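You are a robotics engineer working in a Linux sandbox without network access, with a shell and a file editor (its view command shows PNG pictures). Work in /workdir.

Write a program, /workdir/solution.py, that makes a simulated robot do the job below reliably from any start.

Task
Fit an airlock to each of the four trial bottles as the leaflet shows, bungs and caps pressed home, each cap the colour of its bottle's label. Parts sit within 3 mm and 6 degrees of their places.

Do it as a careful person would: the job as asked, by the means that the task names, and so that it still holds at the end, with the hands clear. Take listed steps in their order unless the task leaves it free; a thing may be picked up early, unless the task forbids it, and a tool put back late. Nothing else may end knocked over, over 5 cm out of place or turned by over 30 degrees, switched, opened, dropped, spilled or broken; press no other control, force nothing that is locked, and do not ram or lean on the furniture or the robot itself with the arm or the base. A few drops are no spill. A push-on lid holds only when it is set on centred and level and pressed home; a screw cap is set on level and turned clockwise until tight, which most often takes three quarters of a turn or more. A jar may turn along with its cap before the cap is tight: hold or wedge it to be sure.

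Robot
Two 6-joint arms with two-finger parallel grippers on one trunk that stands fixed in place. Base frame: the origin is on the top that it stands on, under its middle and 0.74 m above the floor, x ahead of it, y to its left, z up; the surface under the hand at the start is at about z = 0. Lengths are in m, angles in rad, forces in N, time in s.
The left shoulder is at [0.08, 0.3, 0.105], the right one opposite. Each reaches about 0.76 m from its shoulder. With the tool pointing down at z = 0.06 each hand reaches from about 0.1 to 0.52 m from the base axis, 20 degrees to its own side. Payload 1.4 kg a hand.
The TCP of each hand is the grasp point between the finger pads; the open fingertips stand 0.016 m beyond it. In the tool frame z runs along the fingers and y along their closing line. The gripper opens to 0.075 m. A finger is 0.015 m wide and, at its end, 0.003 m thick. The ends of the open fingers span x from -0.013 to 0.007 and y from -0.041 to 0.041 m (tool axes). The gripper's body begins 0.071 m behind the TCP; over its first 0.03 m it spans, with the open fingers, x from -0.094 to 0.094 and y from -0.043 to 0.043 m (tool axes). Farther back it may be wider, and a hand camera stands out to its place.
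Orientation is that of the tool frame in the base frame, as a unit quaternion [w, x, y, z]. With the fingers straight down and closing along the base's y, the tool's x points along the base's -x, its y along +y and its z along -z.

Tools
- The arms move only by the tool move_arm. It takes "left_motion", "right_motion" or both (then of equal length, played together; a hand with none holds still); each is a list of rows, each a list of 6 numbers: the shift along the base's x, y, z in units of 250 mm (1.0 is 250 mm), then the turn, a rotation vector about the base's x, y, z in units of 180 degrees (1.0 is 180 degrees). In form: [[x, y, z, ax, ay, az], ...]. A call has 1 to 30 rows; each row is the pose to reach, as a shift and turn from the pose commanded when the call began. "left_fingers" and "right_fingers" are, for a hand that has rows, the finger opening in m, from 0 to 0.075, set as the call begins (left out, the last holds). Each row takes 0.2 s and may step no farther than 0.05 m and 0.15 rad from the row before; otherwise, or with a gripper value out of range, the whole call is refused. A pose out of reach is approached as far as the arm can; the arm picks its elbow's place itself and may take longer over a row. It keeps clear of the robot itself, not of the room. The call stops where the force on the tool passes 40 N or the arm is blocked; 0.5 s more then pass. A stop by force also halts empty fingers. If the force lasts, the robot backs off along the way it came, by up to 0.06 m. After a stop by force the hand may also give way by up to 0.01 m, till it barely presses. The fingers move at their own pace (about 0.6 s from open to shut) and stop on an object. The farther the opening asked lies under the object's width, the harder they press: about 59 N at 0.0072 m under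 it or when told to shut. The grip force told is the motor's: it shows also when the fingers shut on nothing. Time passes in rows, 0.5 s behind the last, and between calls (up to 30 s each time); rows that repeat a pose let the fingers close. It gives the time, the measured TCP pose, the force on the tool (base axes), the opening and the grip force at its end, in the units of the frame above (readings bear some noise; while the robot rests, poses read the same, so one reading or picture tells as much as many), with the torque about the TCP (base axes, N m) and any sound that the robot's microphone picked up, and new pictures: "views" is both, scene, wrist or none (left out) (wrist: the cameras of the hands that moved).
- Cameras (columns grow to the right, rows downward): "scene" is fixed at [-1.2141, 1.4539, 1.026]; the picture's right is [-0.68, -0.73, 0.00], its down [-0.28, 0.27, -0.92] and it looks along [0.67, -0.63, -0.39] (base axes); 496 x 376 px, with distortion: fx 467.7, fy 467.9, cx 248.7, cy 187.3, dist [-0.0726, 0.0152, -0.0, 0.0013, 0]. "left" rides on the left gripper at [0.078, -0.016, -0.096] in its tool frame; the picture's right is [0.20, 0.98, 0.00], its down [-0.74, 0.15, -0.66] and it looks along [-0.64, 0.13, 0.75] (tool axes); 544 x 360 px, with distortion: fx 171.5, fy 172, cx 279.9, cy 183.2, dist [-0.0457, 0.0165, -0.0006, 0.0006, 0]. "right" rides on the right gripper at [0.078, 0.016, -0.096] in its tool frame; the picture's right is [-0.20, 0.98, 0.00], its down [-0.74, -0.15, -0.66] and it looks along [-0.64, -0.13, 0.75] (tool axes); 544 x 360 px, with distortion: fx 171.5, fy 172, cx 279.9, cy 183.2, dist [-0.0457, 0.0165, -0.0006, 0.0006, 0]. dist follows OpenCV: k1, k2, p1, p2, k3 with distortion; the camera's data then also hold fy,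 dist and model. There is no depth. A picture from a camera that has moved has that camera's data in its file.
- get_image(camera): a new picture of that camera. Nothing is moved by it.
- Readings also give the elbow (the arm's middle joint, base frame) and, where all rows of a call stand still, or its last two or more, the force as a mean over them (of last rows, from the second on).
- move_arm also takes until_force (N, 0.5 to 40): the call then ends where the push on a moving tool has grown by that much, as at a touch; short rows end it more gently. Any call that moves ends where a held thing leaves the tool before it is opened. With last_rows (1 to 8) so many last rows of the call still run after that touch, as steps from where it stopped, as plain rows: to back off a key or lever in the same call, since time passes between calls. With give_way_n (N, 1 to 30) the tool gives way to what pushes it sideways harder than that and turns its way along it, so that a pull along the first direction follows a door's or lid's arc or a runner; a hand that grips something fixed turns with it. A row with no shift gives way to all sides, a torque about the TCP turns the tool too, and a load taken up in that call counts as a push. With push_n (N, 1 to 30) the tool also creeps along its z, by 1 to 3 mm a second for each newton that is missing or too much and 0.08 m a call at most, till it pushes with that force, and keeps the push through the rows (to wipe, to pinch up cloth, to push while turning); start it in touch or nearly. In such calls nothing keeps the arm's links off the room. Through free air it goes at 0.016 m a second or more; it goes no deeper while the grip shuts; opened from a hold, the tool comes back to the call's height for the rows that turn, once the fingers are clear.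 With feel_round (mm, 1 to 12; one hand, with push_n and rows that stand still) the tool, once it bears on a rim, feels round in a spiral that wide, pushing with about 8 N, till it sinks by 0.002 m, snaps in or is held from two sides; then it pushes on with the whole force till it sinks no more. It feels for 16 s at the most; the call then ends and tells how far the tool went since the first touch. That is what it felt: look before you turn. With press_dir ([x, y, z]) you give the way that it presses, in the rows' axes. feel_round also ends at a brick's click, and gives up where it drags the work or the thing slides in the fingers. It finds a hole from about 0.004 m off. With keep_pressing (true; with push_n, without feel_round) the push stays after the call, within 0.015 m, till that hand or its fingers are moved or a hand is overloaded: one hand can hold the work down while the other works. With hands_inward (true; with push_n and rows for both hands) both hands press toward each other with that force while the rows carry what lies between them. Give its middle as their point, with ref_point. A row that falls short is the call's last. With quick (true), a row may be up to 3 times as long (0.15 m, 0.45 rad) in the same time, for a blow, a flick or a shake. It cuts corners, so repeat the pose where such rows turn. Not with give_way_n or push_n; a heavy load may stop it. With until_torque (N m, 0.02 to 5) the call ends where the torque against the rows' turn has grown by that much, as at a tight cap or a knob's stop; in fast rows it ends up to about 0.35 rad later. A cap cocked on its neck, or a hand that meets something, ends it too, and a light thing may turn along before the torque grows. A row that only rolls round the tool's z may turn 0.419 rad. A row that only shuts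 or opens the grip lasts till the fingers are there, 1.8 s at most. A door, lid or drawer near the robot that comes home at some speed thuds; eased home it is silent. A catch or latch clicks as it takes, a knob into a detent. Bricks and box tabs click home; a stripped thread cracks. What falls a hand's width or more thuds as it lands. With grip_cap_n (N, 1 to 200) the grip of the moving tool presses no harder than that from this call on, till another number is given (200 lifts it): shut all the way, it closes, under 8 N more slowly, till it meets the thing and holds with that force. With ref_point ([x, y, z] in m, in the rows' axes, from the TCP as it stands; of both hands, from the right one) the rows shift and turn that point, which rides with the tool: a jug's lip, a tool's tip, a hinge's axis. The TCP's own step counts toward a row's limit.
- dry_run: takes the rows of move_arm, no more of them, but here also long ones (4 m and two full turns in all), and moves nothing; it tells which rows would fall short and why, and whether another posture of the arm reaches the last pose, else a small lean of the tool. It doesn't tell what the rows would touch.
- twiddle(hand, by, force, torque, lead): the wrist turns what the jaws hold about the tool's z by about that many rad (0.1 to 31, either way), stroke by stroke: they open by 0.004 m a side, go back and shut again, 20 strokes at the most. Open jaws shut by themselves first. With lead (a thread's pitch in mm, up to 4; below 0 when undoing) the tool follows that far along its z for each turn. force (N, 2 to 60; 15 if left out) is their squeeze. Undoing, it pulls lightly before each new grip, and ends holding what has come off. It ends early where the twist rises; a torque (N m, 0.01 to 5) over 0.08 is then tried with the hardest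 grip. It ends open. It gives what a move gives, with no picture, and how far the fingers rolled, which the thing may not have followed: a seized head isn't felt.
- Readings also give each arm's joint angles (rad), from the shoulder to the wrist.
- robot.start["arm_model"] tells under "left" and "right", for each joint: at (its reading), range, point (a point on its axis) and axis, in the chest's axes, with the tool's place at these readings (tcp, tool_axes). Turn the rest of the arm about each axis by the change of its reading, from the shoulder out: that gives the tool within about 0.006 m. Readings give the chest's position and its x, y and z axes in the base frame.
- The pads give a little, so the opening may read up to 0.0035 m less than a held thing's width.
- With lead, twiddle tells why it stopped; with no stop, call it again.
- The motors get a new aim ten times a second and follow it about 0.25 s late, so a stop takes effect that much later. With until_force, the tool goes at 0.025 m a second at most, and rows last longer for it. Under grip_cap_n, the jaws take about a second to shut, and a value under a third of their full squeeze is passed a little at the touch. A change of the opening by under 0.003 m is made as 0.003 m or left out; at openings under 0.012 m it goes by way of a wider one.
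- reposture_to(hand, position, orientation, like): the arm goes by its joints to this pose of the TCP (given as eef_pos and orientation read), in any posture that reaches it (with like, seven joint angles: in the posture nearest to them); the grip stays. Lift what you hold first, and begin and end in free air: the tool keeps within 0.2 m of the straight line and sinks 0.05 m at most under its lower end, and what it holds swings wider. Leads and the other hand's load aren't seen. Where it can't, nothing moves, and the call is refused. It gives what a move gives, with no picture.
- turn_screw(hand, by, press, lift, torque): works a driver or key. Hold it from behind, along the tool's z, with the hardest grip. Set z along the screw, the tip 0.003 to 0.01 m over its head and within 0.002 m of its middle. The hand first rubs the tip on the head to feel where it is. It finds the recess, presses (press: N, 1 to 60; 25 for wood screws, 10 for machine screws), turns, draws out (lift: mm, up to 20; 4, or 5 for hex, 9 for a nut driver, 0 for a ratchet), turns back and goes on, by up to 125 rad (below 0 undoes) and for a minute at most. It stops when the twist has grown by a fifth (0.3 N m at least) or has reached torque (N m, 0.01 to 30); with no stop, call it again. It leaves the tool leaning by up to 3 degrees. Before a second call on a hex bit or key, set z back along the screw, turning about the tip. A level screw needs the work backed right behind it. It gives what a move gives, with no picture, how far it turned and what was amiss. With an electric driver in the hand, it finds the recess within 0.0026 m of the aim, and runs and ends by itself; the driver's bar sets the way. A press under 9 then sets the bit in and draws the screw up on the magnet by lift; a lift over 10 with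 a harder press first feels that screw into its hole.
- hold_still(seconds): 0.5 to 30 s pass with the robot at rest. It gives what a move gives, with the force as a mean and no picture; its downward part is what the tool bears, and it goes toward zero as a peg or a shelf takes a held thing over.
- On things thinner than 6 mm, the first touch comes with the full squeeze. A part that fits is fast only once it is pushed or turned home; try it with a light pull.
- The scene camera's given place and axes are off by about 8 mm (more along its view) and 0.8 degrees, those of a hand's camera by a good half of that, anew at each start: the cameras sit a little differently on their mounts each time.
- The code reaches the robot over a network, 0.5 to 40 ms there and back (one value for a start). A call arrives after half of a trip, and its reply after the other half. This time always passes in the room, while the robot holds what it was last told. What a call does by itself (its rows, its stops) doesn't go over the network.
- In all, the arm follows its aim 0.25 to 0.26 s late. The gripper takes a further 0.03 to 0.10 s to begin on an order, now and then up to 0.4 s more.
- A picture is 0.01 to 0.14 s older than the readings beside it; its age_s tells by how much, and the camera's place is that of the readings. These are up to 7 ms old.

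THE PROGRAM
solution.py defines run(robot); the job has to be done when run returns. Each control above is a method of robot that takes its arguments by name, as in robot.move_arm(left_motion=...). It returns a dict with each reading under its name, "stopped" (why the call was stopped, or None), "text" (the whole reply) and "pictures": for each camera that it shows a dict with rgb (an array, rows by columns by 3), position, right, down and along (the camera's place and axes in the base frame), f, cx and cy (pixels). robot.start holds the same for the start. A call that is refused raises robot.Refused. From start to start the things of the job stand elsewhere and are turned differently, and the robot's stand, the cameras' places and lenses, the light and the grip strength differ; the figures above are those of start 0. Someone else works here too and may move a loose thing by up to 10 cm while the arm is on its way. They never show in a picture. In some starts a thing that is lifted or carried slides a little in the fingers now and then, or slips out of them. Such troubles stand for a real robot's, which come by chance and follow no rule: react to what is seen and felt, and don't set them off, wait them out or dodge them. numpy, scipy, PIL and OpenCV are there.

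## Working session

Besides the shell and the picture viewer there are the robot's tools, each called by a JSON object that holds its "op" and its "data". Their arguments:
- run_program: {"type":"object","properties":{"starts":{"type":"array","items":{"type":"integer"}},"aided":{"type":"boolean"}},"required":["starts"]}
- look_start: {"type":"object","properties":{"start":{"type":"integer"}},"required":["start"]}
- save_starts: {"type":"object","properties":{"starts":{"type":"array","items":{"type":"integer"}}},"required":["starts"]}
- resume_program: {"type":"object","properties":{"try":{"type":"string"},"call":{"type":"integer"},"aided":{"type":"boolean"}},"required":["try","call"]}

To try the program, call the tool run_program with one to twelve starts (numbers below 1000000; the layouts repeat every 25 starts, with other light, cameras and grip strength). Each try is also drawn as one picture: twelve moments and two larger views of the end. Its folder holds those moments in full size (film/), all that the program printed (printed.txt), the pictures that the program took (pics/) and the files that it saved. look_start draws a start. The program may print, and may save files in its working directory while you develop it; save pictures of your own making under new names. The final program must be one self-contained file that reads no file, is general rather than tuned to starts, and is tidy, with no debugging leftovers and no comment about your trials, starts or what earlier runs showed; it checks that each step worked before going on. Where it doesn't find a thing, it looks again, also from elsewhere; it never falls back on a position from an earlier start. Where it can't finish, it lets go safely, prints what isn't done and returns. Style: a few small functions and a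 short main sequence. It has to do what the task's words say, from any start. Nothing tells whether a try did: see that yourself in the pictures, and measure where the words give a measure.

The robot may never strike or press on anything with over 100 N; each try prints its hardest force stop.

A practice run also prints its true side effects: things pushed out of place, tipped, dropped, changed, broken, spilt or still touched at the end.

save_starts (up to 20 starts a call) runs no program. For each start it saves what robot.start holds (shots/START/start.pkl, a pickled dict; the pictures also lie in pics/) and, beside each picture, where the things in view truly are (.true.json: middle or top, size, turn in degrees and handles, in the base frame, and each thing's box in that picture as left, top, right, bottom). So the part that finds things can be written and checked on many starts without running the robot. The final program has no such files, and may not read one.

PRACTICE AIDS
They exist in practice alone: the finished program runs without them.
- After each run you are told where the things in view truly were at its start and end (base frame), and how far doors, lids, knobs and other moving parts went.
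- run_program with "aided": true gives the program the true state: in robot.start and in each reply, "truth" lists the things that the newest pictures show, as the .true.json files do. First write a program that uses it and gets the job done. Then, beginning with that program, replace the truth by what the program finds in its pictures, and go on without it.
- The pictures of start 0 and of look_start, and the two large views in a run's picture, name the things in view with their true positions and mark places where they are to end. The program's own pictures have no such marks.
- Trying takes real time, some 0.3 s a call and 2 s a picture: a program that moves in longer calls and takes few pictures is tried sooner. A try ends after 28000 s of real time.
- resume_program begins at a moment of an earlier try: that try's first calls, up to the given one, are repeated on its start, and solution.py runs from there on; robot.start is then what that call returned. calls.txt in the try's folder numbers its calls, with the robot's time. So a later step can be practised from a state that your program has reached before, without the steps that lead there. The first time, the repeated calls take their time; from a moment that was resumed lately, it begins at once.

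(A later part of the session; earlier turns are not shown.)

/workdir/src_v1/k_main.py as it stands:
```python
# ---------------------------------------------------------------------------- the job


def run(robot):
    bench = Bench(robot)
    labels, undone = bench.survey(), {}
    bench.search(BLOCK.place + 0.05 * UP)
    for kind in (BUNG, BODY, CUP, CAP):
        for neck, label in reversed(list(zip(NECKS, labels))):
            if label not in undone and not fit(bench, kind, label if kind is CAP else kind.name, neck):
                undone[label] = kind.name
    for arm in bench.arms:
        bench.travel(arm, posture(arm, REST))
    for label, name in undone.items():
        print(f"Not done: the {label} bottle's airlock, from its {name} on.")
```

```bash
cd /workdir && cat src/j_skills.py
```

```text
# ---------------------------------------------------------------------------- taking and putting down

SLIDE = np.array([0.004, 0.0012, 0.004, 0.07, 0.025, 0.07])     # how a part may lie off in the fingers
SWIVEL = SLIDE * [1, 1, 1, 1, 6, 1]                             # and how, once it has swivelled
FLEX = 0.0003                                                   # how far the links give, in m per N
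BODY_RIM = NECKS[0, 2] + BODY.seat + BODY.half_length
STRAY = np.repeat([0.003, 0.012], 3)                            # how a hand may be off in an odd posture
HOPS = np.vstack([np.zeros(3), 0.003 * turn(np.radians([0, 180, 60, 240, 120, 300])[:, None] * UP)[:, 0]])
JIGGLE = np.array([[0.005 * np.cos(0.8 * i) * (i < 10), 0.005 * np.sin(0.8 * i) * (i < 10), -0.002 * min(i, 4)]
                   for i in range(12)])


def without_spin(old, new):
    """The new pose of a round part, turned about its axis to lie nearest to the old one."""
    angle = np.arccos(np.clip(old[:3, 2] @ new[:3, 2], -1, 1))
    return nudged(old, np.r_[new[:3, 3] - old[:3, 3], angle * unit(np.cross(old[:3, 2], new[:3, 2]))])


def look_closely(bench, part, view):
    """Measure a loose part anew. Returns whether it lies just where it was thought to."""
    old, others = part.pose, bench.things(part)
    slides = RANDOM.normal(0, 1, (16, 49, 6)) * [[[0.005, 0.005, 0, tilt, tilt, 0.15]] for tilt in [0, 0.2] * 8]
    if refine(part, nudged(old, slides), [view], Scene(others), tether=10) > 0.4:
        snap_to_edges(part, view, others)
    else:
        part.pose, part.sure = old, part.kind is not CUP
        views = [view] + bench.look_at(part.place, UP, 0.16, part)
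        poses = np.concatenate([nudged(old, slides), rough_poses(part.kind, part.place)])
        if refine(part, poses, views, Scene(others), tether=5) < 0.27 * bench.strictness:
            bench.loose.remove(part)
            bench.not_there.append(Thing(part.shape, old))
            raise Trouble(f"the {part.kind.name} is not where it was seen", old[:3, 3])
    part.pose = without_spin(old, part.pose)
    return length(part.place - old[:3, 3]) < 0.006 and part.axis @ old[:3, 2] > 0.985


def find_closed_end(bench, cup):
    views = []
    for _ in range(3):
        for view in bench.look_at(cup.place, cup.axis, 0.15, cup):
            look_closely(bench, cup, view)
            views.append(view)
        if turn_closed_end_up(cup, views, Scene(bench.things(cup))) > 0.6:
            break
    cup.sure = True


def take(bench, move):
    """Pick the part up. Returns False, with nothing touched, if a close look calls for a new plan."""
    arm, part = move.arm, move.part
    if not part.sure:
        return find_closed_end(bench, part)
    above = arm.model.joints(shifted(part.pose @ move.grasp, LIFT * UP))
    arm.set_fingers(2 * (move.radius + ROOM))
    bench.go(arm, above)
    if not look_closely(bench, part, bench.look(arm)):
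        return False
    tool = part.pose @ move.grasp
    if length(arm.joints - above) > 0.15:
        bench.go(arm, above)
    arm.glide(shifted(tool, 0.004 * UP))
    if arm.tool[2, 3] > tool[2, 3] + 0.012:
        bench.loose.remove(part)
        raise arm.held_up(arm.joints, "the fingers came down on something")
    arm.settle(tool, tolerance=0.001)
    bench.loose.remove(part)
    arm.grab(part, move.radius)
    if not arm.holds():
        raise Trouble(f"the fingers did not get the {part.kind.name}")
    arm.glide(shifted(arm.tool, LIFT * UP))
    return True


def easiest(bench, arm, goals, force=0, rises=(0,)):
    """Of these goals for the held part, turned any way about its axis and raised if need be, the easiest to reach."""
    goals = (goals[..., None, :, :] @ frame(np.zeros(3), turn(YAWS[:, None] * UP))).reshape(-1, 4, 4)
    for raised in (shifted(goals, rise * UP) for rise in rises):
        ease = comfort(arm, raised @ inverse(arm.grip), arm.radius, Scene(bench.things()), force)
        if ease.any():
            return raised[ease.argmax()]
    raise Trouble(f"the {arm.load.kind.name} lies badly in the fingers")


def let_go(bench, arm, pose, parts):
    arm.set_fingers(2 * (arm.radius + ROOM))
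    arm.load.pose = pose
    parts.append(arm.load)
    arm.load = None
    arm.glide(shifted(arm.tool, 0.015 * UP))
    bench.back_off(arm)


def set_down(bench, arm, goals):
    goal = easiest(bench, arm, goals, rises=(0, 0.004, 0.01, 0.025))
    bench.go(arm, arm.tool_joints(shifted(goal, LIFT * UP)))
    arm.glide(goal @ inverse(arm.grip), pace=0.008)
    let_go(bench, arm, goal, bench.loose)


# ---------------------------------------------------------------------------- fitting


def rough_grip(arm, views, slide):
    """The grip that fits the views best, should the part have slid or swivelled between the fingers."""
    slides = np.mgrid[-2:2.1:0.33, 0:1, -2:2.1:0.33, 0:1, -3:3.1:0.3, 0:1].reshape(6, -1).T
    grips = nudged(arm.grip, slides * slide)
    scores = edge_match(arm.load, arm.tool @ grips, views)
    return grips[np.argmax(scores - 0.025 * length(slides))]


def fit_grip(bench, arm, views, slide):
    """Fit the grip to the views, together with how far each camera strays from where it is thought to be.

    Returns how well it fits, the grip, and the motion from where the hand is thought to be to where it is.
    """
    part, axes, pick = arm.load, np.kron(np.eye(2), arm.tool[:3, :3]), np.eye(len(views) + 1)
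    part.pose, views = arm.tool @ rough_grip(arm, views, slide), [copy(view) for view in views]
    poses, pivot, state = np.array([each.pose for each in [part] + views]), frame(part.place), np.zeros((len(pick), 6))
    trust = block_diag(axes @ np.diag(slide ** -2) @ axes.T, *[np.diag(STRAY ** -2)] * len(views))
    for reach in (6, 4, 3, 2, 2):
        scene, weight, pull = Scene(bench.things() + [part]), trust, -trust @ state.ravel()
        for view, own in zip(views, pick[1:]):
            for things, mix in ((bench.landmarks(), -own), ([part], pick[0] + pick[1] - own)):
                more = softened(*edge_evidence(view, things, scene, reach, pivot[:3, 3]), PLAY / 2)
                weight, pull = weight + np.kron(np.outer(mix, mix), more[0]), pull + np.kron(mix, more[1])
        state += np.linalg.solve(weight, pull).reshape(-1, 6)
        slid, *strays = nudged(pivot, state) @ inverse(pivot)
        for each, pose in zip([part] + views, ([strays[0] @ slid] + strays) @ poses):
            each.pose = pose
    grip = without_spin(arm.grip, inverse(arm.tool) @ slid @ poses[0])
    return sum(share_on_edges(view, part, scene) for view in views), grip, strays[0]


def find_in_hand(bench, arm, views):
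    """Measure the grip in the holding hand's view and others. A swivel is believed only where they show it clearly.

    Returns how the hand strays.
    """
    views[0].pose = arm.tool @ arm.model.mount
    for view in views[1:]:
        arm.blank_out(view)
    plain, swivelled = (fit_grip(bench, arm, views, slide) for slide in (SLIDE, SWIVEL))
    _, arm.grip, stray = swivelled if swivelled[0] > plain[0] + 0.15 else plain
    return stray


def over_rim(arm, goal):
    """The goal; for a cup, which falls the last of its way, at the height where the fingertips just clear the body."""
    tips = carry(goal @ inverse(arm.grip), FINGERTIP)[:, 2].min()
    return shifted(goal, (BODY_RIM + 0.002 - tips) * UP) if arm.load.kind is CUP else goal


def line_up(bench, arm, goal):
    """Hold the part over the goal and look at it with both hands. Returns the goal as this arm has to aim for it."""
    kind = arm.load.kind
    for _ in range(4):
        goal, tip, axis = easiest(bench, arm, over_rim(arm, goal), kind.push), arm.tip(), arm.grip[:3, 2]
        bench.go(arm, arm.tool_joints(shifted(goal, (kind.entry + 0.018) * UP)))
        from_aside = bench.look_at(carry(arm.tool, tip[None])[0], arm.tool[:3, 1], 0.15)
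        stray = find_in_hand(bench, arm, [bench.look(arm)] + from_aside)
        if length(arm.tip() - tip) < 0.006 and arm.grip[:3, 2] @ axis > 0.995:
            return inverse(stray) @ over_rim(arm, goal)
    raise Trouble(f"the {kind.name} does not lie still in the fingers")


def slide_in(arm, goal):
    """Lower the part to the goal, jiggling it where it sticks. If it stands on a rim, lift it and return False."""
    kind, tool = arm.load.kind, goal @ inverse(arm.grip)
    arm.settle(shifted(tool, (kind.entry + 0.004) * UP), arm.tip())
    first = shifted(arm.tool, (tool[2, 3] + max(kind.entry - 0.014, 0.001) - arm.tool[2, 3]) * UP)
    for aim, allowed in ((first, kind.entry - 0.006), (shifted(tool, 0.001 * UP), 0.007 if kind.push else 0.004)):
        arm.glide(aim, pace=0.006)
        if arm.held()[0].place[2] > goal[2, 3] + allowed:
            arm.move(shifted(arm.aim, JIGGLE))
        if arm.held()[0].place[2] > goal[2, 3] + allowed:
            arm.glide(shifted(tool, (kind.entry + 0.012) * UP))
            return False
    return True


def press_home(arm):
    """Press ever harder until a push fit snaps, then ease off as far as the arm has bent. Returns whether it is home."""
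    start, height, point = arm.aim, arm.tool[2, 3], arm.held()[0].place
    for force in np.arange(10, 1.4 * arm.load.kind.push, 5):
        if "snap" in arm.heard or not arm.press(joints_for(start), point, force):
            break
    sunk = height - arm.tool[2, 3] - FLEX * force
    arm.press(joints_for(shifted(start, -max(sunk, 0) * UP)), point, 0)
    return "snap" in arm.heard or arm.load.kind is BODY


def grip_anew(arm, goal):
    """Take a fresh hold of a part that stands in its seat, with the fingertips well above the seat's rim."""
    part, arm.load = arm.load, None
    arm.set_fingers(2 * arm.radius + ROOM)
    part.pose = goal
    rise = goal[2, 3] + part.kind.grips[0, 0] + 0.001 - carry(arm.tool, FINGERTIP)[:, 2].min()
    arm.settle(shifted(arm.tool, rise * UP), tolerance=0.001)
    arm.grab(part, arm.radius)


def drop_in(arm, goal):
    """Centre a cup and let it fall. Returns whether it has gone down, so that the fingers now close on nothing."""
    arm.settle(goal @ inverse(arm.grip), arm.tip(), tolerance=0.0004)
    cup, arm.load = arm.held()[0], None
    arm.set_fingers(2 * (arm.radius + ROOM))
    arm.grab(cup, arm.radius)
    return not arm.holds()


def bring_home(arm, goal):
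    """Drop a cup in; press the other parts, with a fresh hold if need be. Returns whether it worked."""
    if arm.load.kind is CUP:
        return drop_in(arm, goal)
    if press_home(arm):
        return True
    grip_anew(arm, goal)
    return press_home(arm)


def insert(bench, arm, goal):
    """Fit the held part. A cup that does not go down, or a cap that does not even go in, must be upside down."""
    kind, went_in = arm.load.kind, False
    for hops in (HOPS[:1], HOPS, 1.5 * HOPS):
        aim, arm.heard = line_up(bench, arm, goal), ""
        if any(slide_in(arm, shifted(aim, hop)) for hop in hops):
            if bring_home(arm, aim):
                return let_go(bench, arm, goal, bench.fitted)
            bench.back_off(arm)
            went_in = True
    if kind is CUP or kind is CAP and not went_in:
        arm.grip = arm.grip @ frame(np.zeros(3), turn([np.pi, 0, 0]))
    raise Trouble(f"the {kind.name} does not go home")


def empty_hands(bench):
    """Get both hands clear and empty. Returns where a part has slipped out, if one has."""
    lost = None
    for arm in bench.arms:
        if arm.load and not arm.holds():
            lost = arm.held()[0].place * [1, 1, 0] + 0.045 * UP
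            arm.set_fingers(2 * (arm.radius + ROOM))
            arm.load = None
        bench.back_off(arm)
    for arm in bench.arms:
        if arm.load:
            bench.park(arm.other)
            set_down(bench, arm, spare_poses(bench, arm.held()[0]))
    return lost


def fit(bench, kind, colour, neck):
    """Fit one part at a neck, trying again after any trouble. Returns whether it is done."""
    goal, near = frame(neck + kind.seat * UP), None
    for arm in bench.arms:
        arm.shunned.clear()
    for _ in range(16):
        try:
            if near is not None:
                lost = empty_hands(bench)
                bench.search(near if lost is None else lost)
            parts, near = [part for part in bench.loose if part.colour == colour], None
            if not parts:
                raise Trouble(f"no {kind.name} is in sight")
            move = plan(bench, parts, goal)
            if take(bench, move):
                if move.goal is goal:
                    insert(bench, move.arm, goal)
                    return True
                set_down(bench, move.arm, move.goal)
        except Trouble as trouble:
            print(trouble)
            near = trouble.place
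    return False
```

```bash
cd /workdir && cat src/c_vision.py && cat src/d_parts.py
```

```text
# ---------------------------------------------------------------------------- pictures


def ramp(value, low, high):
    return np.clip((value - low) / (high - low), 0, 1)


def pick_pixels(image, pixels):
    pixels = pixels.astype(np.float32).reshape(-1, pixels.shape[-2], 2)
    return cv2.remap(image, pixels, None, cv2.INTER_LINEAR, borderMode=cv2.BORDER_REPLICATE)


class View:
    """A hand camera's picture, with the camera's true pose as far as it is known."""

    def __init__(self, picture, joints, pose, table=None):
        self.image = cv2.GaussianBlur(picture["rgb"].astype(np.float32), (0, 0), 0.7)
        self.focus, self.centre = np.array([picture["f"], picture["fy"]]), np.array([picture["cx"], picture["cy"]])
        self.distortion, self.joints, self.pose = picture["dist"], joints, pose
        self.free = np.ones(self.image.shape[:2], np.uint8)
        self.maps, self.table_colour = {}, table

    @property
    def eye(self):
        return self.pose[:3, 3]

    def project(self, points):
        local = (points - self.eye) @ self.pose[:3, :3]
        flat = local[..., :2] / np.maximum(local[..., 2:], 1e-3)
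        k1, k2, p1, p2, _ = self.distortion
        square = np.minimum(dot(flat, flat), 6)[..., None]
        scale = 1 + k1 * square + k2 * square ** 2 + 2 * (flat @ [p2, p1])[..., None]
        return self.focus * (flat * scale + square * [p2, p1]) + self.centre

    def shows(self, pixels):
        """Which pixels lie in the picture and clear of the camera's own hand."""
        corner = np.array(self.free.shape[::-1]) - 3
        column, row = np.moveaxis(np.clip(pixels, 0, corner).astype(int), -1, 0)
        return ((pixels > 2) & (pixels < corner)).all(-1) & (self.free[row, column] > 0)

    def sees(self, points, scene):
        seen = self.shows(self.project(points))
        seen[seen] = ~scene.hides(self.eye, points[seen])
        return seen

    def likeness(self, colour):
        if colour not in self.maps:
            self.maps[colour] = colour_map(self, colour).astype(np.float32)
        return self.maps[colour]


def colour_map(view, colour):
    """How much each pixel looks like a material, judged against the colour of the table."""
    if colour in ("wood", "not wood"):
        wood = ramp(view.image[..., 0] - 0.8 * view.image[..., 2], 10, 80)
        return wood if colour == "wood" else 1 - wood
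    relative = (view.image + 8) / (view.table_colour + 8)
    red, light, blue = np.moveaxis(np.log(relative), -1, 0)
    red, blue = red - light, blue - light
    crimson = ramp(blue + 0.3 * red, 0.15, 0.27)
    pale = ramp(relative @ [-0.69, 0, 1], 0.33, 0.62) * ramp(blue - red, 0.75, 0.6)
    return {"bung": lambda: ramp(red + blue, 0.17, 0.35) * ramp(red, 0.1, 0.3) * (1 - crimson),
            "body": lambda: ramp(red, -0.42, -0.32) * (ramp(relative @ [-3.15, 2.63, 1.11], 0, 1.2)
                                                       + 0.3 * pale * ramp(red, -0.05, -0.22)),
            "cup": lambda: ramp(red, -0.3, -0.16) * ramp(red, 0.2, 0) * (0.8 * pale * ramp(blue - red, 0.05, 0.2)
                                                                         + 0.2 * ramp(light, -0.6, -0.2)),
            "red": lambda: ramp(red + blue, 0.35, 0.55) * crimson,
            "yellow": lambda: ramp(blue, -0.25, -0.5) * ramp(red, 0.3, 0.15) * ramp(red, -0.4, -0.2),
            "green": lambda: ramp(red, -0.28, -0.45) * ramp(blue, 0.15, 0),
            "blue": lambda: ramp(blue, 0.33, 0.48) * ramp(red, -0.15, -0.3)}[colour]()


def table_colour(views, scene):
    spots = np.mgrid[-0.25:0.3:0.02, -0.56:0.52:0.02, 0:1].reshape(3, -1).T + 0.002 * UP
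    spots = spots[(np.abs(spots[:, :2]) > MAT_HALF + 0.02).any(1)]
    return np.median(np.vstack([pick_pixels(view.image, view.project(spots))[0, view.sees(spots, scene)]
                                for view in views]), 0)


def find_leaflet(views, scene):
    """Slide the leaflet along the mat, in steps of 1 mm, to where the pictures show its two sides."""
    across, width = np.arange(-0.4, 0.4, 0.001), round(2000 * LEAFLET_HALF)
    points = carry(LEAFLET.pose, np.array([[[0.002, y, z] for z in np.arange(0.01, 0.2, 0.01)] for y in across]))
    edges, seen = 0, 0.5
    for view in views:
        weight = view.sees(points, scene) * ramp(length(points - view.eye), 0.5, 0.15)
        contrast = length(np.gradient(pick_pixels(view.image, view.project(points)), axis=0))
        edges, seen = edges + (weight * np.tanh(contrast / 8)).sum(1), seen + weight.sum(1)
    middle = across[np.argmax((edges / seen)[:-width] + (edges / seen)[width:]) + width // 2]
    return Thing(LEAFLET.shape, shifted(LEAFLET.pose, [0, middle, 0]))


def outline(view, thing, scene):
    """The visible points of a thing's outline, their pixels, outward normals and pixel gradients."""
    points, along, outward = thing.contour(view.eye)
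    seen = view.sees(points, scene)
    points, along, outward = points[seen], along[seen], outward[seen]
    pixels = view.project(points)
    normals = unit(view.project(points + 1e-4 * along) - pixels) @ [[0, 1], [-1, 0]]
    rate = dot(view.project(points + 1e-4 * outward) - pixels, normals)[:, None] / 1e-4
    return points, pixels, normals * np.sign(rate), outward * np.abs(rate)


def edge_offsets(view, colour, pixels, normals, reach):
    """How far along each normal the colour ends, in pixels, and how clearly. Pale parts may show any edge."""
    steps, pale = np.arange(-reach - 2, reach + 2.1, 0.5), colour in ("body", "cup")
    lines = pixels[:, None] + steps[:, None] * normals[:, None]
    colours = sum(pick_pixels(view.image, lines + normals[:, None] @ [[0, by], [-by, 0]]) for by in (-1.2, 0, 1.2)) / 3
    like = pick_pixels(view.likeness(colour), lines)
    contrast = length(colours[:, 5:-3] - colours[:, 3:-5]) * view.shows(lines[:, 4:-4])
    fall = like[:, :-8] - like[:, 8:]
    contrast *= 2.5 * ramp(fall, -0.2, 0.1) if pale else ramp(fall, 0, 0.3)
    steps, each = steps[4:-4], np.arange(len(pixels))
    best = np.argmax(np.sqrt(contrast) * np.exp(-0.5 * (steps / reach) ** 2), 1).clip(1, len(steps) - 2)
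    best = (best + np.argmax([contrast[each, best + i] for i in (-1, 0, 1)], 0) - 1).clip(1, len(steps) - 2)
    before, peak, after = (contrast[each, best + i] for i in (-1, 0, 1))
    fine = np.clip(0.5 * (before - after) / np.minimum(before - 2 * peak + after, -1e-6), -0.5, 0.5)
    return steps[best] + 0.5 * fine, ramp(peak, 4, 20) * (peak >= np.maximum(before, after))


def edge_evidence(view, things, scene, reach, pivot):
    """Normal equations for the nudge about the pivot that brings the things onto their edges."""
    weight, pull = np.zeros((6, 6)), np.zeros(6)
    for thing in things:
        points, pixels, normals, gradients = outline(view, thing, scene)
        if len(points):
            near = max(1, 0.15 / length(points - view.eye).mean())
            offsets, clarity = edge_offsets(view, thing.colour, pixels, normals, near * reach)
            spread = near * max(0.5, reach / 3)
            slopes = np.c_[gradients, np.cross(points - pivot, gradients)]
            trust = clarity / (1 + (offsets / spread) ** 2) ** 2 / (3 * (spread / near) ** 2)
            weight, pull = weight + (slopes.T * trust) @ slopes, pull + slopes.T @ (trust * offsets)
    return weight, pull


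def share_on_edges(view, thing, scene):
    _, pixels, normals, _ = outline(view, thing, scene)
    if not len(pixels):
        return 0
    offsets, clarity = edge_offsets(view, thing.colour, pixels, normals, 2)
    return np.mean(clarity * np.exp(-2 * offsets ** 2))


def softened(weight, pull, spread):
    """The evidence that is left once an independent error of this spread is allowed for."""
    soft = np.linalg.inv(np.eye(6) + weight * spread ** 2)
    return soft @ weight, soft @ pull


# ---------------------------------------------------------------------------- calibration

ERROR_SPREAD = np.repeat([0.02, 0.02, 0.05, 0.05, 0.006, 0.006], 3)     # foot, joint zeros, camera mount
PLAY = np.repeat([0.0005, 0.0015], 3)                                   # what no such error explains


class Calibration:
    """An arm's true foot, joint zeros and camera mount, found from the board's edges in its pictures."""

    def __init__(self, foot, mount):
        self.rough_foot, self.rough_mount = foot, mount
        self.errors, self.records = np.zeros(18), []

    @property
    def foot(self):
        return nudged(self.rough_foot, self.errors[:6])

    @property
    def mount(self):
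        return nudged(self.rough_mount, self.errors[12:])

    def links(self, joints):
        return self.foot @ link_frames(joints + self.errors[6:12])

    def tool(self, joints):
        return self.links(joints)[..., 6, :, :]

    def joints(self, tool):
        return joints_for(inverse(self.foot) @ tool) - self.errors[6:12]

    def camera(self, joints):
        return self.tool(joints) @ self.mount

    def find_board(self, views):
        """Move the origin to where the pictures best show the dark mat on the wooden table."""
        share = np.linspace(-1, 1, 15)
        rim = np.array([[t, side] for t in share for side in (-1, 1)] + [[side, t] for t in share for side in (-1, 1)])
        band = np.pad(np.vstack([rim * (MAT_HALF + 0.025), rim * (MAT_HALF - 0.025)]), [(0, 0), (0, 1)])
        middles = np.mgrid[0.22:0.45:0.01, -0.16:0.165:0.01, 0:1].reshape(3, -1).T
        wood, seen = 0, 0
        for view in views:
            pixels = view.project(middles[:, None] + band)
            shown = view.shows(pixels)
            wood, seen = wood + shown * pick_pixels(view.likeness("wood"), pixels), seen + shown
        outside, inside = np.split((wood - seen * np.sum(wood) / np.sum(seen)) / (seen + 1), 2, axis=1)
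        self.rough_foot = shifted(self.rough_foot, -middles[np.argmax((outside - inside).sum(1))])
        for view in views:
            view.pose = self.camera(view.joints)

    def fit(self, views, marks, scene, reaches, keep=True):
        """Take in the views, narrowing the search for edges step by step, and correct their poses."""
        for reach in reaches:
            evidence = [edge_evidence(view, marks, scene, reach, view.eye) for view in views]
            fresh = [(view.joints, view.pose, *softened(weight, -pull, PLAY))
                     for view, (weight, pull) in zip(views, evidence)]
            self.solve(self.records + fresh)
            for view, (joints, pose, weight, pull) in zip(views, fresh):
                step = step_between(pose, self.camera(joints))
                view.pose = nudged(pose, step + PLAY ** 2 * (pull - weight @ step))
        self.records += fresh * keep

    def solve(self, records):
        joints, poses, weights, pulls = map(np.array, zip(*records))
        errors, steps = self.errors, []
        for change in np.vstack([np.zeros(18), 1e-5 * np.eye(18)]):
            self.errors = errors + change
            steps.append(step_between(poses, self.camera(joints)))
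        slopes = np.moveaxis((np.array(steps[1:]) - steps[0]) / 1e-5, 0, 1)
        weight = (slopes @ weights @ slopes.swapaxes(1, 2)).sum(0) + np.diag(ERROR_SPREAD ** -2)
        pull = (slopes @ (pulls[..., None] - weights @ steps[0][..., None])).sum(0)[:, 0]
        self.errors = errors + np.linalg.solve(weight, pull - errors / ERROR_SPREAD ** 2)
# ---------------------------------------------------------------------------- the parts


class Kind:
    """A kind of part, with z up as it is fitted and lengths in mm.

    sections: bottom, top and their radii. grips: heights down to which the fingers reach, with the radii there.
    seat: height of its middle over the neck as it is let go. entry: how far it goes in to get there.
    squeeze and push: the forces, in N, to hold it and to bring it home.
    """

    def __init__(self, name, sections, grips, seat, entry, squeeze, push):
        sections = np.array(sections) / 1000
        self.grips, self.seat, self.entry = np.array(grips) / 1000, seat / 1000, entry / 1000
        self.squeeze, self.push = squeeze, push
        self.name, self.shape = name, sum((cone(*s) for s in sections[1:]), cone(*sections[0]))
        rims = np.c_[sections[:, :2].ravel(), sections[:, 2:].ravel()]
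        self.half_length, self.radius = rims.max(0)
        heights = np.linspace(-1, 1, int(self.half_length / 0.003) + 2) * (self.half_length - 0.002)
        radii = np.interp(heights, *rims.T)
        self.balls, self.weight_height = np.c_[np.outer(heights, UP), radii], heights @ radii / radii.sum()
        self.balls[:, 3] = np.minimum(radii, self.half_length - np.abs(heights) + 0.006)
        self.skin = np.array([[r * np.cos(t), r * np.sin(t), h] for h, r in [*rims, *zip(heights, radii)]
                              for t in np.linspace(0, 2 * np.pi, 20, endpoint=False)])
        self.outlines = np.array([self.outline_from(angle) for angle in np.radians(np.arange(5, 180, 10))])

    def outline_from(self, angle, count=48):
        """Evenly spread points and normals of the outline, for an eye that far from z toward x."""
        eye, thing = 0.25 * np.array([np.sin(angle), 0, np.cos(angle)]), Thing(self.shape, np.eye(4))
        points, _, outward = thing.contour(eye)
        outer = ~Scene([thing]).hides(eye, eye + 2 * (points + 0.0015 * outward - eye))
        points, outward = points[outer], outward[outer]
        rays, chosen = unit(points - eye), [0]
        while len(chosen) < count:
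            chosen.append(np.argmin((rays @ rays[chosen].T).max(1)))
        return points[chosen], outward[chosen]


BUNG = Kind("bung", [(-15.5, 0, 11.2, 14), (0, 15.5, 16.3, 16.3)],
            grips=[(6, 16.3), (-8, 16.3)], seat=0, entry=15.5, squeeze=20, push=25)
BODY = Kind("body", [(-46, -20, 4, 4), (-20, -15, 7, 7), (-15, -5, 7, 17), (-5, 46, 17, 17)],
            grips=[(2, 17), (18, 17), (35, 17), (-40, 4)], seat=35.3, entry=26, squeeze=30, push=10)
CUP = Kind("cup", [(-19, 19, 11, 11)],
           grips=[(12, 11), (0, 11), (-12, 11)], seat=71, entry=31, squeeze=12, push=0)
CAP = Kind("cap", [(-7.5, 7.5, 20.3, 20.3)],
           grips=[(-5, 20.3)], seat=78, entry=11, squeeze=28, push=25)
CAP_COLOURS = ("red", "yellow", "green", "blue")
ALL_PARTS = [(BUNG, "bung"), (BODY, "body"), (CUP, "cup")] * 4 + [(CAP, colour) for colour in CAP_COLOURS]


class Part(Thing):
    def __init__(self, kind, pose, colour):
        super().__init__(kind.shape, pose, colour)
        self.kind, self.sure = kind, True


def ground_height(points, block=True, inset=0.0):
    x, y = points[..., 0], points[..., 1]
    on_mat = (np.abs(x) < MAT_HALF[0] - inset) & (np.abs(y) < MAT_HALF[1] - inset)
    on_block = (np.maximum(np.abs(x - BLOCK.place[0]), np.abs(y - BLOCK.place[1])) < BLOCK_HALF) & block
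    return np.where(on_block, BLOCK_TOP, MAT_TOP * on_mat)


def resting(kind, poses):
    """The poses, raised or lowered until the part touches the ground.

    A body's stem stands in the block's holes. At the mat's edge there is leeway: a cup that fell off it lies
    up against it, and a level cap may jut out over it by half.
    """
    points, rise = carry(poses, kind.skin), poses[..., 2, 2, None]
    inset = 0.004 * (kind is CUP) * (np.abs(rise) < 0.5) - 0.006 * (kind is CAP) * (rise > 0.99)
    ground = ground_height(points, (kind is not BODY) | (rise < 0.95), inset)
    return shifted(poses, (ground - points[..., 2]).max(-1)[..., None] * UP)


def toppled(kind, poses):
    """The resting poses, tilted until the part's weight sinks no farther."""
    tilts = np.pad([[0, 0]] + [[np.cos(t), np.sin(t)] for t in np.arange(8) * np.pi / 4], [(0, 0), (3, 1)])
    for angle in [0.05] * 12 + [0.025, 0.012, 0.006]:
        tries = resting(kind, nudged(poses[:, None], angle * tilts))
        heights = tries[..., 2, 3] + kind.weight_height * tries[..., 2, 2] + 0.001 * angle * length(tilts)
        poses = tries[np.arange(len(poses)), heights.argmin(1)]
    return poses


def view_weights(views, place, scene):
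    """How much each view can tell about a place; the six best count."""
    weights = np.array([view.sees(place[None], scene)[0] * ramp(length(view.eye - place), 0.6, 0.15) ** 2
                        for view in views])
    return weights * (weights >= np.sort(weights)[-6:][0])


def borders(kind, poses, view, fringe):
    """Pixels just inside and just outside the outline of each pose, and which of them the view shows."""
    places, axes = poses[:, :3, 3], poses[:, :3, 2]
    to_eye = unit(view.eye - places)
    side = unit(np.cross(axes, to_eye))
    facing = frame(places, np.stack([np.cross(side, axes), side, axes], -1))
    outlines = kind.outlines[(np.degrees(np.arccos(0.999 * dot(axes, to_eye))) // 10).astype(int)]
    points, outward = carry(facing, outlines[:, 0]), outlines[:, 1] @ facing[:, :3, :3].swapaxes(1, 2)
    inside, outside = view.project(points - fringe * outward), view.project(points + fringe * outward)
    return inside, outside, view.shows(inside) & view.shows(outside) & (points[..., 2] > ground_height(points) - 0.003)


def match(part, poses, views, weights, fringe=0.002):
    """How well the part's colour ends within the fringe of each pose's outline: 1 at best, 0 for nothing."""
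    score, seen = np.zeros(len(poses)), 0.15
    for view, weight in zip(views, weights):
        if weight > 0:
            inside, outside, shown = borders(part.kind, poses, view, fringe)
            contrast = pick_pixels(view.likeness(part.colour), inside) - pick_pixels(view.likeness(part.colour), outside)
            score = score + weight * (np.tanh(2.5 * contrast) * shown).mean(1)
            seen = seen + weight * shown.mean(1)
    return score / seen


def edge_match(part, poses, views):
    """How much of each pose's outline runs along edges, whatever lies behind the part."""
    score = 0
    for view in views:
        inside, outside, shown = borders(part.kind, poses, view, 0.0012)
        middle, along = (inside + outside) / 2, (outside - inside) @ [[0, 0.5], [-0.5, 0]]
        across, lengthwise = (length(pick_pixels(view.image, a) - pick_pixels(view.image, b))
                              for a, b in ((inside, outside), (middle - along, middle + along)))
        clarity = np.tanh((across - lengthwise) / (15 + lengthwise))
        clarity *= 0.5 + 0.5 * pick_pixels(view.likeness(part.colour), inside)
        score = score + np.where(shown, clarity, 0.25).mean(1) / len(views)
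    return score


def overlap(kind, poses, scene):
    """From 0 to 1: how far the core of a part at each pose runs into other things."""
    core = kind.balls[kind.balls[:, 3] > 0.01, :3]
    return ramp(scene.gaps(carry(poses, core)).min(-1), 0.004, -0.002)


def refine(part, poses, views, scene, tether=0):
    """Give the part the free resting pose, from about these groups of poses, that fits the views best.

    The tether is what each metre from its present place costs. Returns the score.
    """
    weights = view_weights(views, part.place, scene)
    for count, fringe in zip((12, 8, 5, 4, 3, 2, 1), (0.007, 0.005, 0.004, 0.003, 0.002, 0.002, 0.0015)):
        poses = resting(part.kind, poses)
        scores = match(part, poses.reshape(-1, 4, 4), views, weights, fringe).reshape(poses.shape[:2])
        scores -= overlap(part.kind, poses, scene) + tether * length(poses[..., :3, 3] - part.place)
        order = np.argsort(-scores.max(1))[:count]
        leaders = toppled(part.kind, poses[order, scores.argmax(1)[order]])
        slides = RANDOM.normal(0, fringe, (len(leaders), 40, 6)) * [0.5, 0.5, 0, 0, 0, 20]
        poses = nudged(leaders[:, None], slides * (np.arange(40) > 0)[:, None])
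    part.pose = poses[0, 0]
    return scores.max()


def rough_poses(kind, near):
    """Groups of poses about a place, one group for each way that a part may lie or stand."""
    lying = [[np.cos(t), np.sin(t), rise] for t in np.arange(16) * np.pi / 8 for rise in (0, 0.6)]
    axes = [UP] if kind is CAP else [UP, -UP] + lying
    span = np.linspace(-1, 1, 7) * (0.7 * kind.half_length + 0.005)
    return frame_along(near + np.array([[x, y, 0] for x in span for y in span]), np.array(axes)[:, None])


def colour_votes(colour, grid, views):
    """How much more the views show of the colour at each grid point than round about."""
    votes, seen = 0, 0.15
    for view in views:
        pixels = view.project(grid)
        weight = view.shows(pixels) * ramp(length(grid - view.eye), 0.6, 0.15) ** 2
        votes, seen = votes + weight * pick_pixels(view.likeness(colour), pixels), seen + weight
    return cv2.GaussianBlur(votes / seen, (0, 0), 1) - cv2.GaussianBlur(votes / seen, (0, 0), 5)


def likely_places(kind, colour, views, scene):
    """Free places on the table where the colour stands out, the likeliest first."""
    grid = np.moveaxis(np.mgrid[-0.36:0.35:0.006, -0.62:0.54:0.006, 0:1], 0, -1)[:, :, 0]
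    grid[..., 2] = ground_height(grid) + 0.014
    votes = np.max([colour_votes(colour, grid + rise * UP, views) for rise in [0] + [0.04] * (kind is BODY)], 0)
    votes *= scene.gaps(grid) > 0.004
    peaks = (votes == cv2.dilate(votes, np.ones((7, 7)))) & (votes > 0.08)
    return grid[peaks][np.argsort(-votes[peaks])]


def find_parts(wanted, views, known, least_score):
    """As many of the wanted parts (kind, colour) as the views show besides the known things."""
    scene, guesses, found = Scene(known), [], []
    for kind, colour in dict.fromkeys(wanted):
        tries = 3 * wanted.count((kind, colour)) + (10 if kind in (BODY, CUP) else 2)
        for place in likely_places(kind, colour, views, scene)[:tries]:
            part = Part(kind, frame(place), colour)
            guesses.append((refine(part, rough_poses(kind, place), views, scene), part))
    for score, part in sorted(guesses, key=lambda guess: -guess[0]):
        short = sum(other.colour == part.colour for other in found) < wanted.count((part.kind, part.colour))
        if score > least_score and short and overlap(part.kind, part.pose, Scene(known + found)) < 0.3:
            found.append(part)
    return found


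def snap_to_edges(part, view, others):
    """Slide a resting part onto its edges in a view."""
    start, trust = part.pose, np.diag(np.array([0.003, 0.003, 0.0002, 0.01, 0.01, 0.1]) ** -2)
    for reach in (4, 3, 2, 2):
        weight, pull = softened(*edge_evidence(view, [part], Scene(others + [part]), reach, part.place), PLAY / 2)
        part.pose = nudged(part.pose, np.linalg.solve(weight + trust, pull + trust @ step_between(part.pose, start)))


def turn_closed_end_up(part, views, scene):
    """Let a cup's z point to its closed end: the open one darkens toward the eye. Returns how clear that is."""
    disc = np.array([[x, y, 0] for x in range(-5, 6) for y in range(-5, 6) if x * x + y * y < 27]) / 1000
    evidence = 0.05 * part.axis[2]
    for view, end in itertools.product(views, (1, -1)):
        middle, spots = part.place + end * part.kind.half_length * part.axis, disc @ part.pose[:3, :3].T
        shade = pick_pixels(view.image, view.project(middle + spots))[0].mean(1) + 10
        near = spots @ (view.eye - middle) >= 0
        weight = ramp(end * unit(view.eye - middle) @ part.axis, 0.25, 0.6) * view_weights([view], middle, scene)[0]
        darkening = np.percentile(shade[~near], 90) / np.percentile(shade[near], 10)
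        evidence += end * weight * np.clip((1.16 - darkening) / 0.1, -1.5, 1)
    part.pose = frame_along(part.place, part.axis * (1 if evidence >= 0 else -1))
    return abs(evidence)


def read_labels(views, scene):
    """The colours of the bottles' labels, in the order of NECKS."""
    around = np.array([[0.036 * np.cos(t), 0.036 * np.sin(t), -depth]
                       for t in np.arange(0, 2 * np.pi, 0.15) for depth in np.arange(0.05, 0.12, 0.004)])
    shares = np.zeros((len(NECKS), len(CAP_COLOURS)))
    for (i, neck), view in itertools.product(enumerate(NECKS), views):
        seen = view.sees(neck + around, scene) & (dot(unit(view.eye - neck - around), around * [1, 1, 0]) > 0.018)
        shares[i] += [pick_pixels(view.likeness(c), view.project(neck + around))[0] @ seen for c in CAP_COLOURS]
    shares = (shares + 1) / (shares + 1).sum(0)
    order = max(itertools.permutations(range(len(NECKS))), key=lambda order: shares[range(len(NECKS)), order].sum())
    return [CAP_COLOURS[i] for i in order], shares[range(len(NECKS)), order].min()
```

```bash
cd /workdir && cat tmp/wide.py && cat dev/build.sh && cat src/k_main.py
```

```text
import sys; sys.path.insert(0,'tmp')
from ihs import *
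def share(view,things,scene):
    S=[]
    for t in things:
        _,px,n,_=outline(view,t,scene)
        if len(px): o,c=edge_offsets(view,t.colour,px,n,2); S.append(c*np.exp(-2*o**2))
    return np.concatenate(S).mean(),sum(map(len,S))
def free(view,marks,scene,reaches):
    m=copy(view); t=np.diag((4*STRAY)**-2)
    for reach in reaches:
        w,p=edge_evidence(m,marks,scene,reach,m.eye); m.pose=nudged(m.pose,np.linalg.solve(w+t,t@step_between(m.pose,view.pose)-p))
    return m
def one(run):
    cv2.setNumThreads(1); out=[]; pres=[]
    for h in load(run):
        b,arm,V=setup(h); part=arm.held()[0]; S=Scene(b.things()+[part]); M=b.landmarks(); p=part.place[None]
        for i,v in enumerate(V):
            a,w=free(v,M,S,(4,3,2,2)),free(v,M,S,(22,16,12,9,6,4,3,2,2)); d=lambda m:length(carry(m.pose@inverse(v.pose),p)-p)[0]*1000
            out.append((int(run[-3:]),h['n'],i,*share(a,M,S),share(w,M,S)[0],d(a),d(w),v.joints[2],v.joints[4]))
            for nk in NECKS:
                body=Part(BODY,frame(nk+BODY.seat*UP),'body'); there=[f for f in b.fitted if f.kind is BODY and length(f.place-body.place)<.003]
                if length((nk-part.place)[:2])<.03 and (h['kind']=='cup' or h['kind']=='bung' and 0) or (not there and h['kind']=='body' and .03<length((nk-part.place)[:2])<.1):
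                    S2=Scene(b.things(*there)+[part,body]); n=len(outline(v,body,S2)[1])
                    if n>30: pres.append((int(run[-3:]),h['n'],i,len(there),share_on_edges(a,body,S2),match(body,body.pose[None],[a],[1])[0],n))
    return out,pres
if __name__=='__main__':
    O=Pool(2).map(one,[os.path.basename(r) for r in sorted(glob.glob('runs/029*'))]); R=np.array(sum([o[0] for o in O],[])); P=np.array(sum([o[1] for o in O],[])); pickle.dump((R,P),open('tmp/wide.pkl','wb'))
    print(len(R),'share pct',np.percentile(R[:,3],[0,2,10,50,90])); print('run n view narrow pts wide dn dw j3 j5'); print(R[np.argsort(R[:,3]-R[:,5])[:10]]); print(R[np.argsort(R[:,3])[:5]])
    for i in (0,1):
        for t in (0,1): A=P[(P[:,2]==i)&(P[:,3]==t)]; print('view',i,'there',t,len(A),'share',np.percentile(A[:,4],[0,5,50,95,100]),'match',np.percentile(A[:,5],[0,5,50,95,100]))
#!/bin/bash
# usage: build.sh [dev tail files]
cd /workdir; python3 - "$@" <<'P'
import glob,sys
s='\n\n'.join(open(f).read() for f in sorted(glob.glob('src/*_*.py')))
for f in sys.argv[1:]: s+=open(f).read()
open('solution.py','w').write(s); compile(s,'solution.py','exec')
P
# ---------------------------------------------------------------------------- the job


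def clear_off(bench):
    """Put down whatever is still held and take both hands away."""
    for arm in bench.arms * 3:
        with suppress(Trouble):
            empty_hands(bench)
            bench.park(arm)


def run(robot):
    bench = Bench(robot)
    labels, undone = bench.survey(), {}
    bench.search(BLOCK.place + 0.05 * UP)
    for kind in (BUNG, BODY, CUP, CAP):
        for neck, label in reversed(list(zip(NECKS, labels))):
            if label not in undone and not fit(bench, kind, label if kind is CAP else kind.name, neck):
                undone[label] = kind.name
    clear_off(bench)
    for label, name in undone.items():
        print(f"Not done: the {label} bottle's airlock, from its {name} on.")
```

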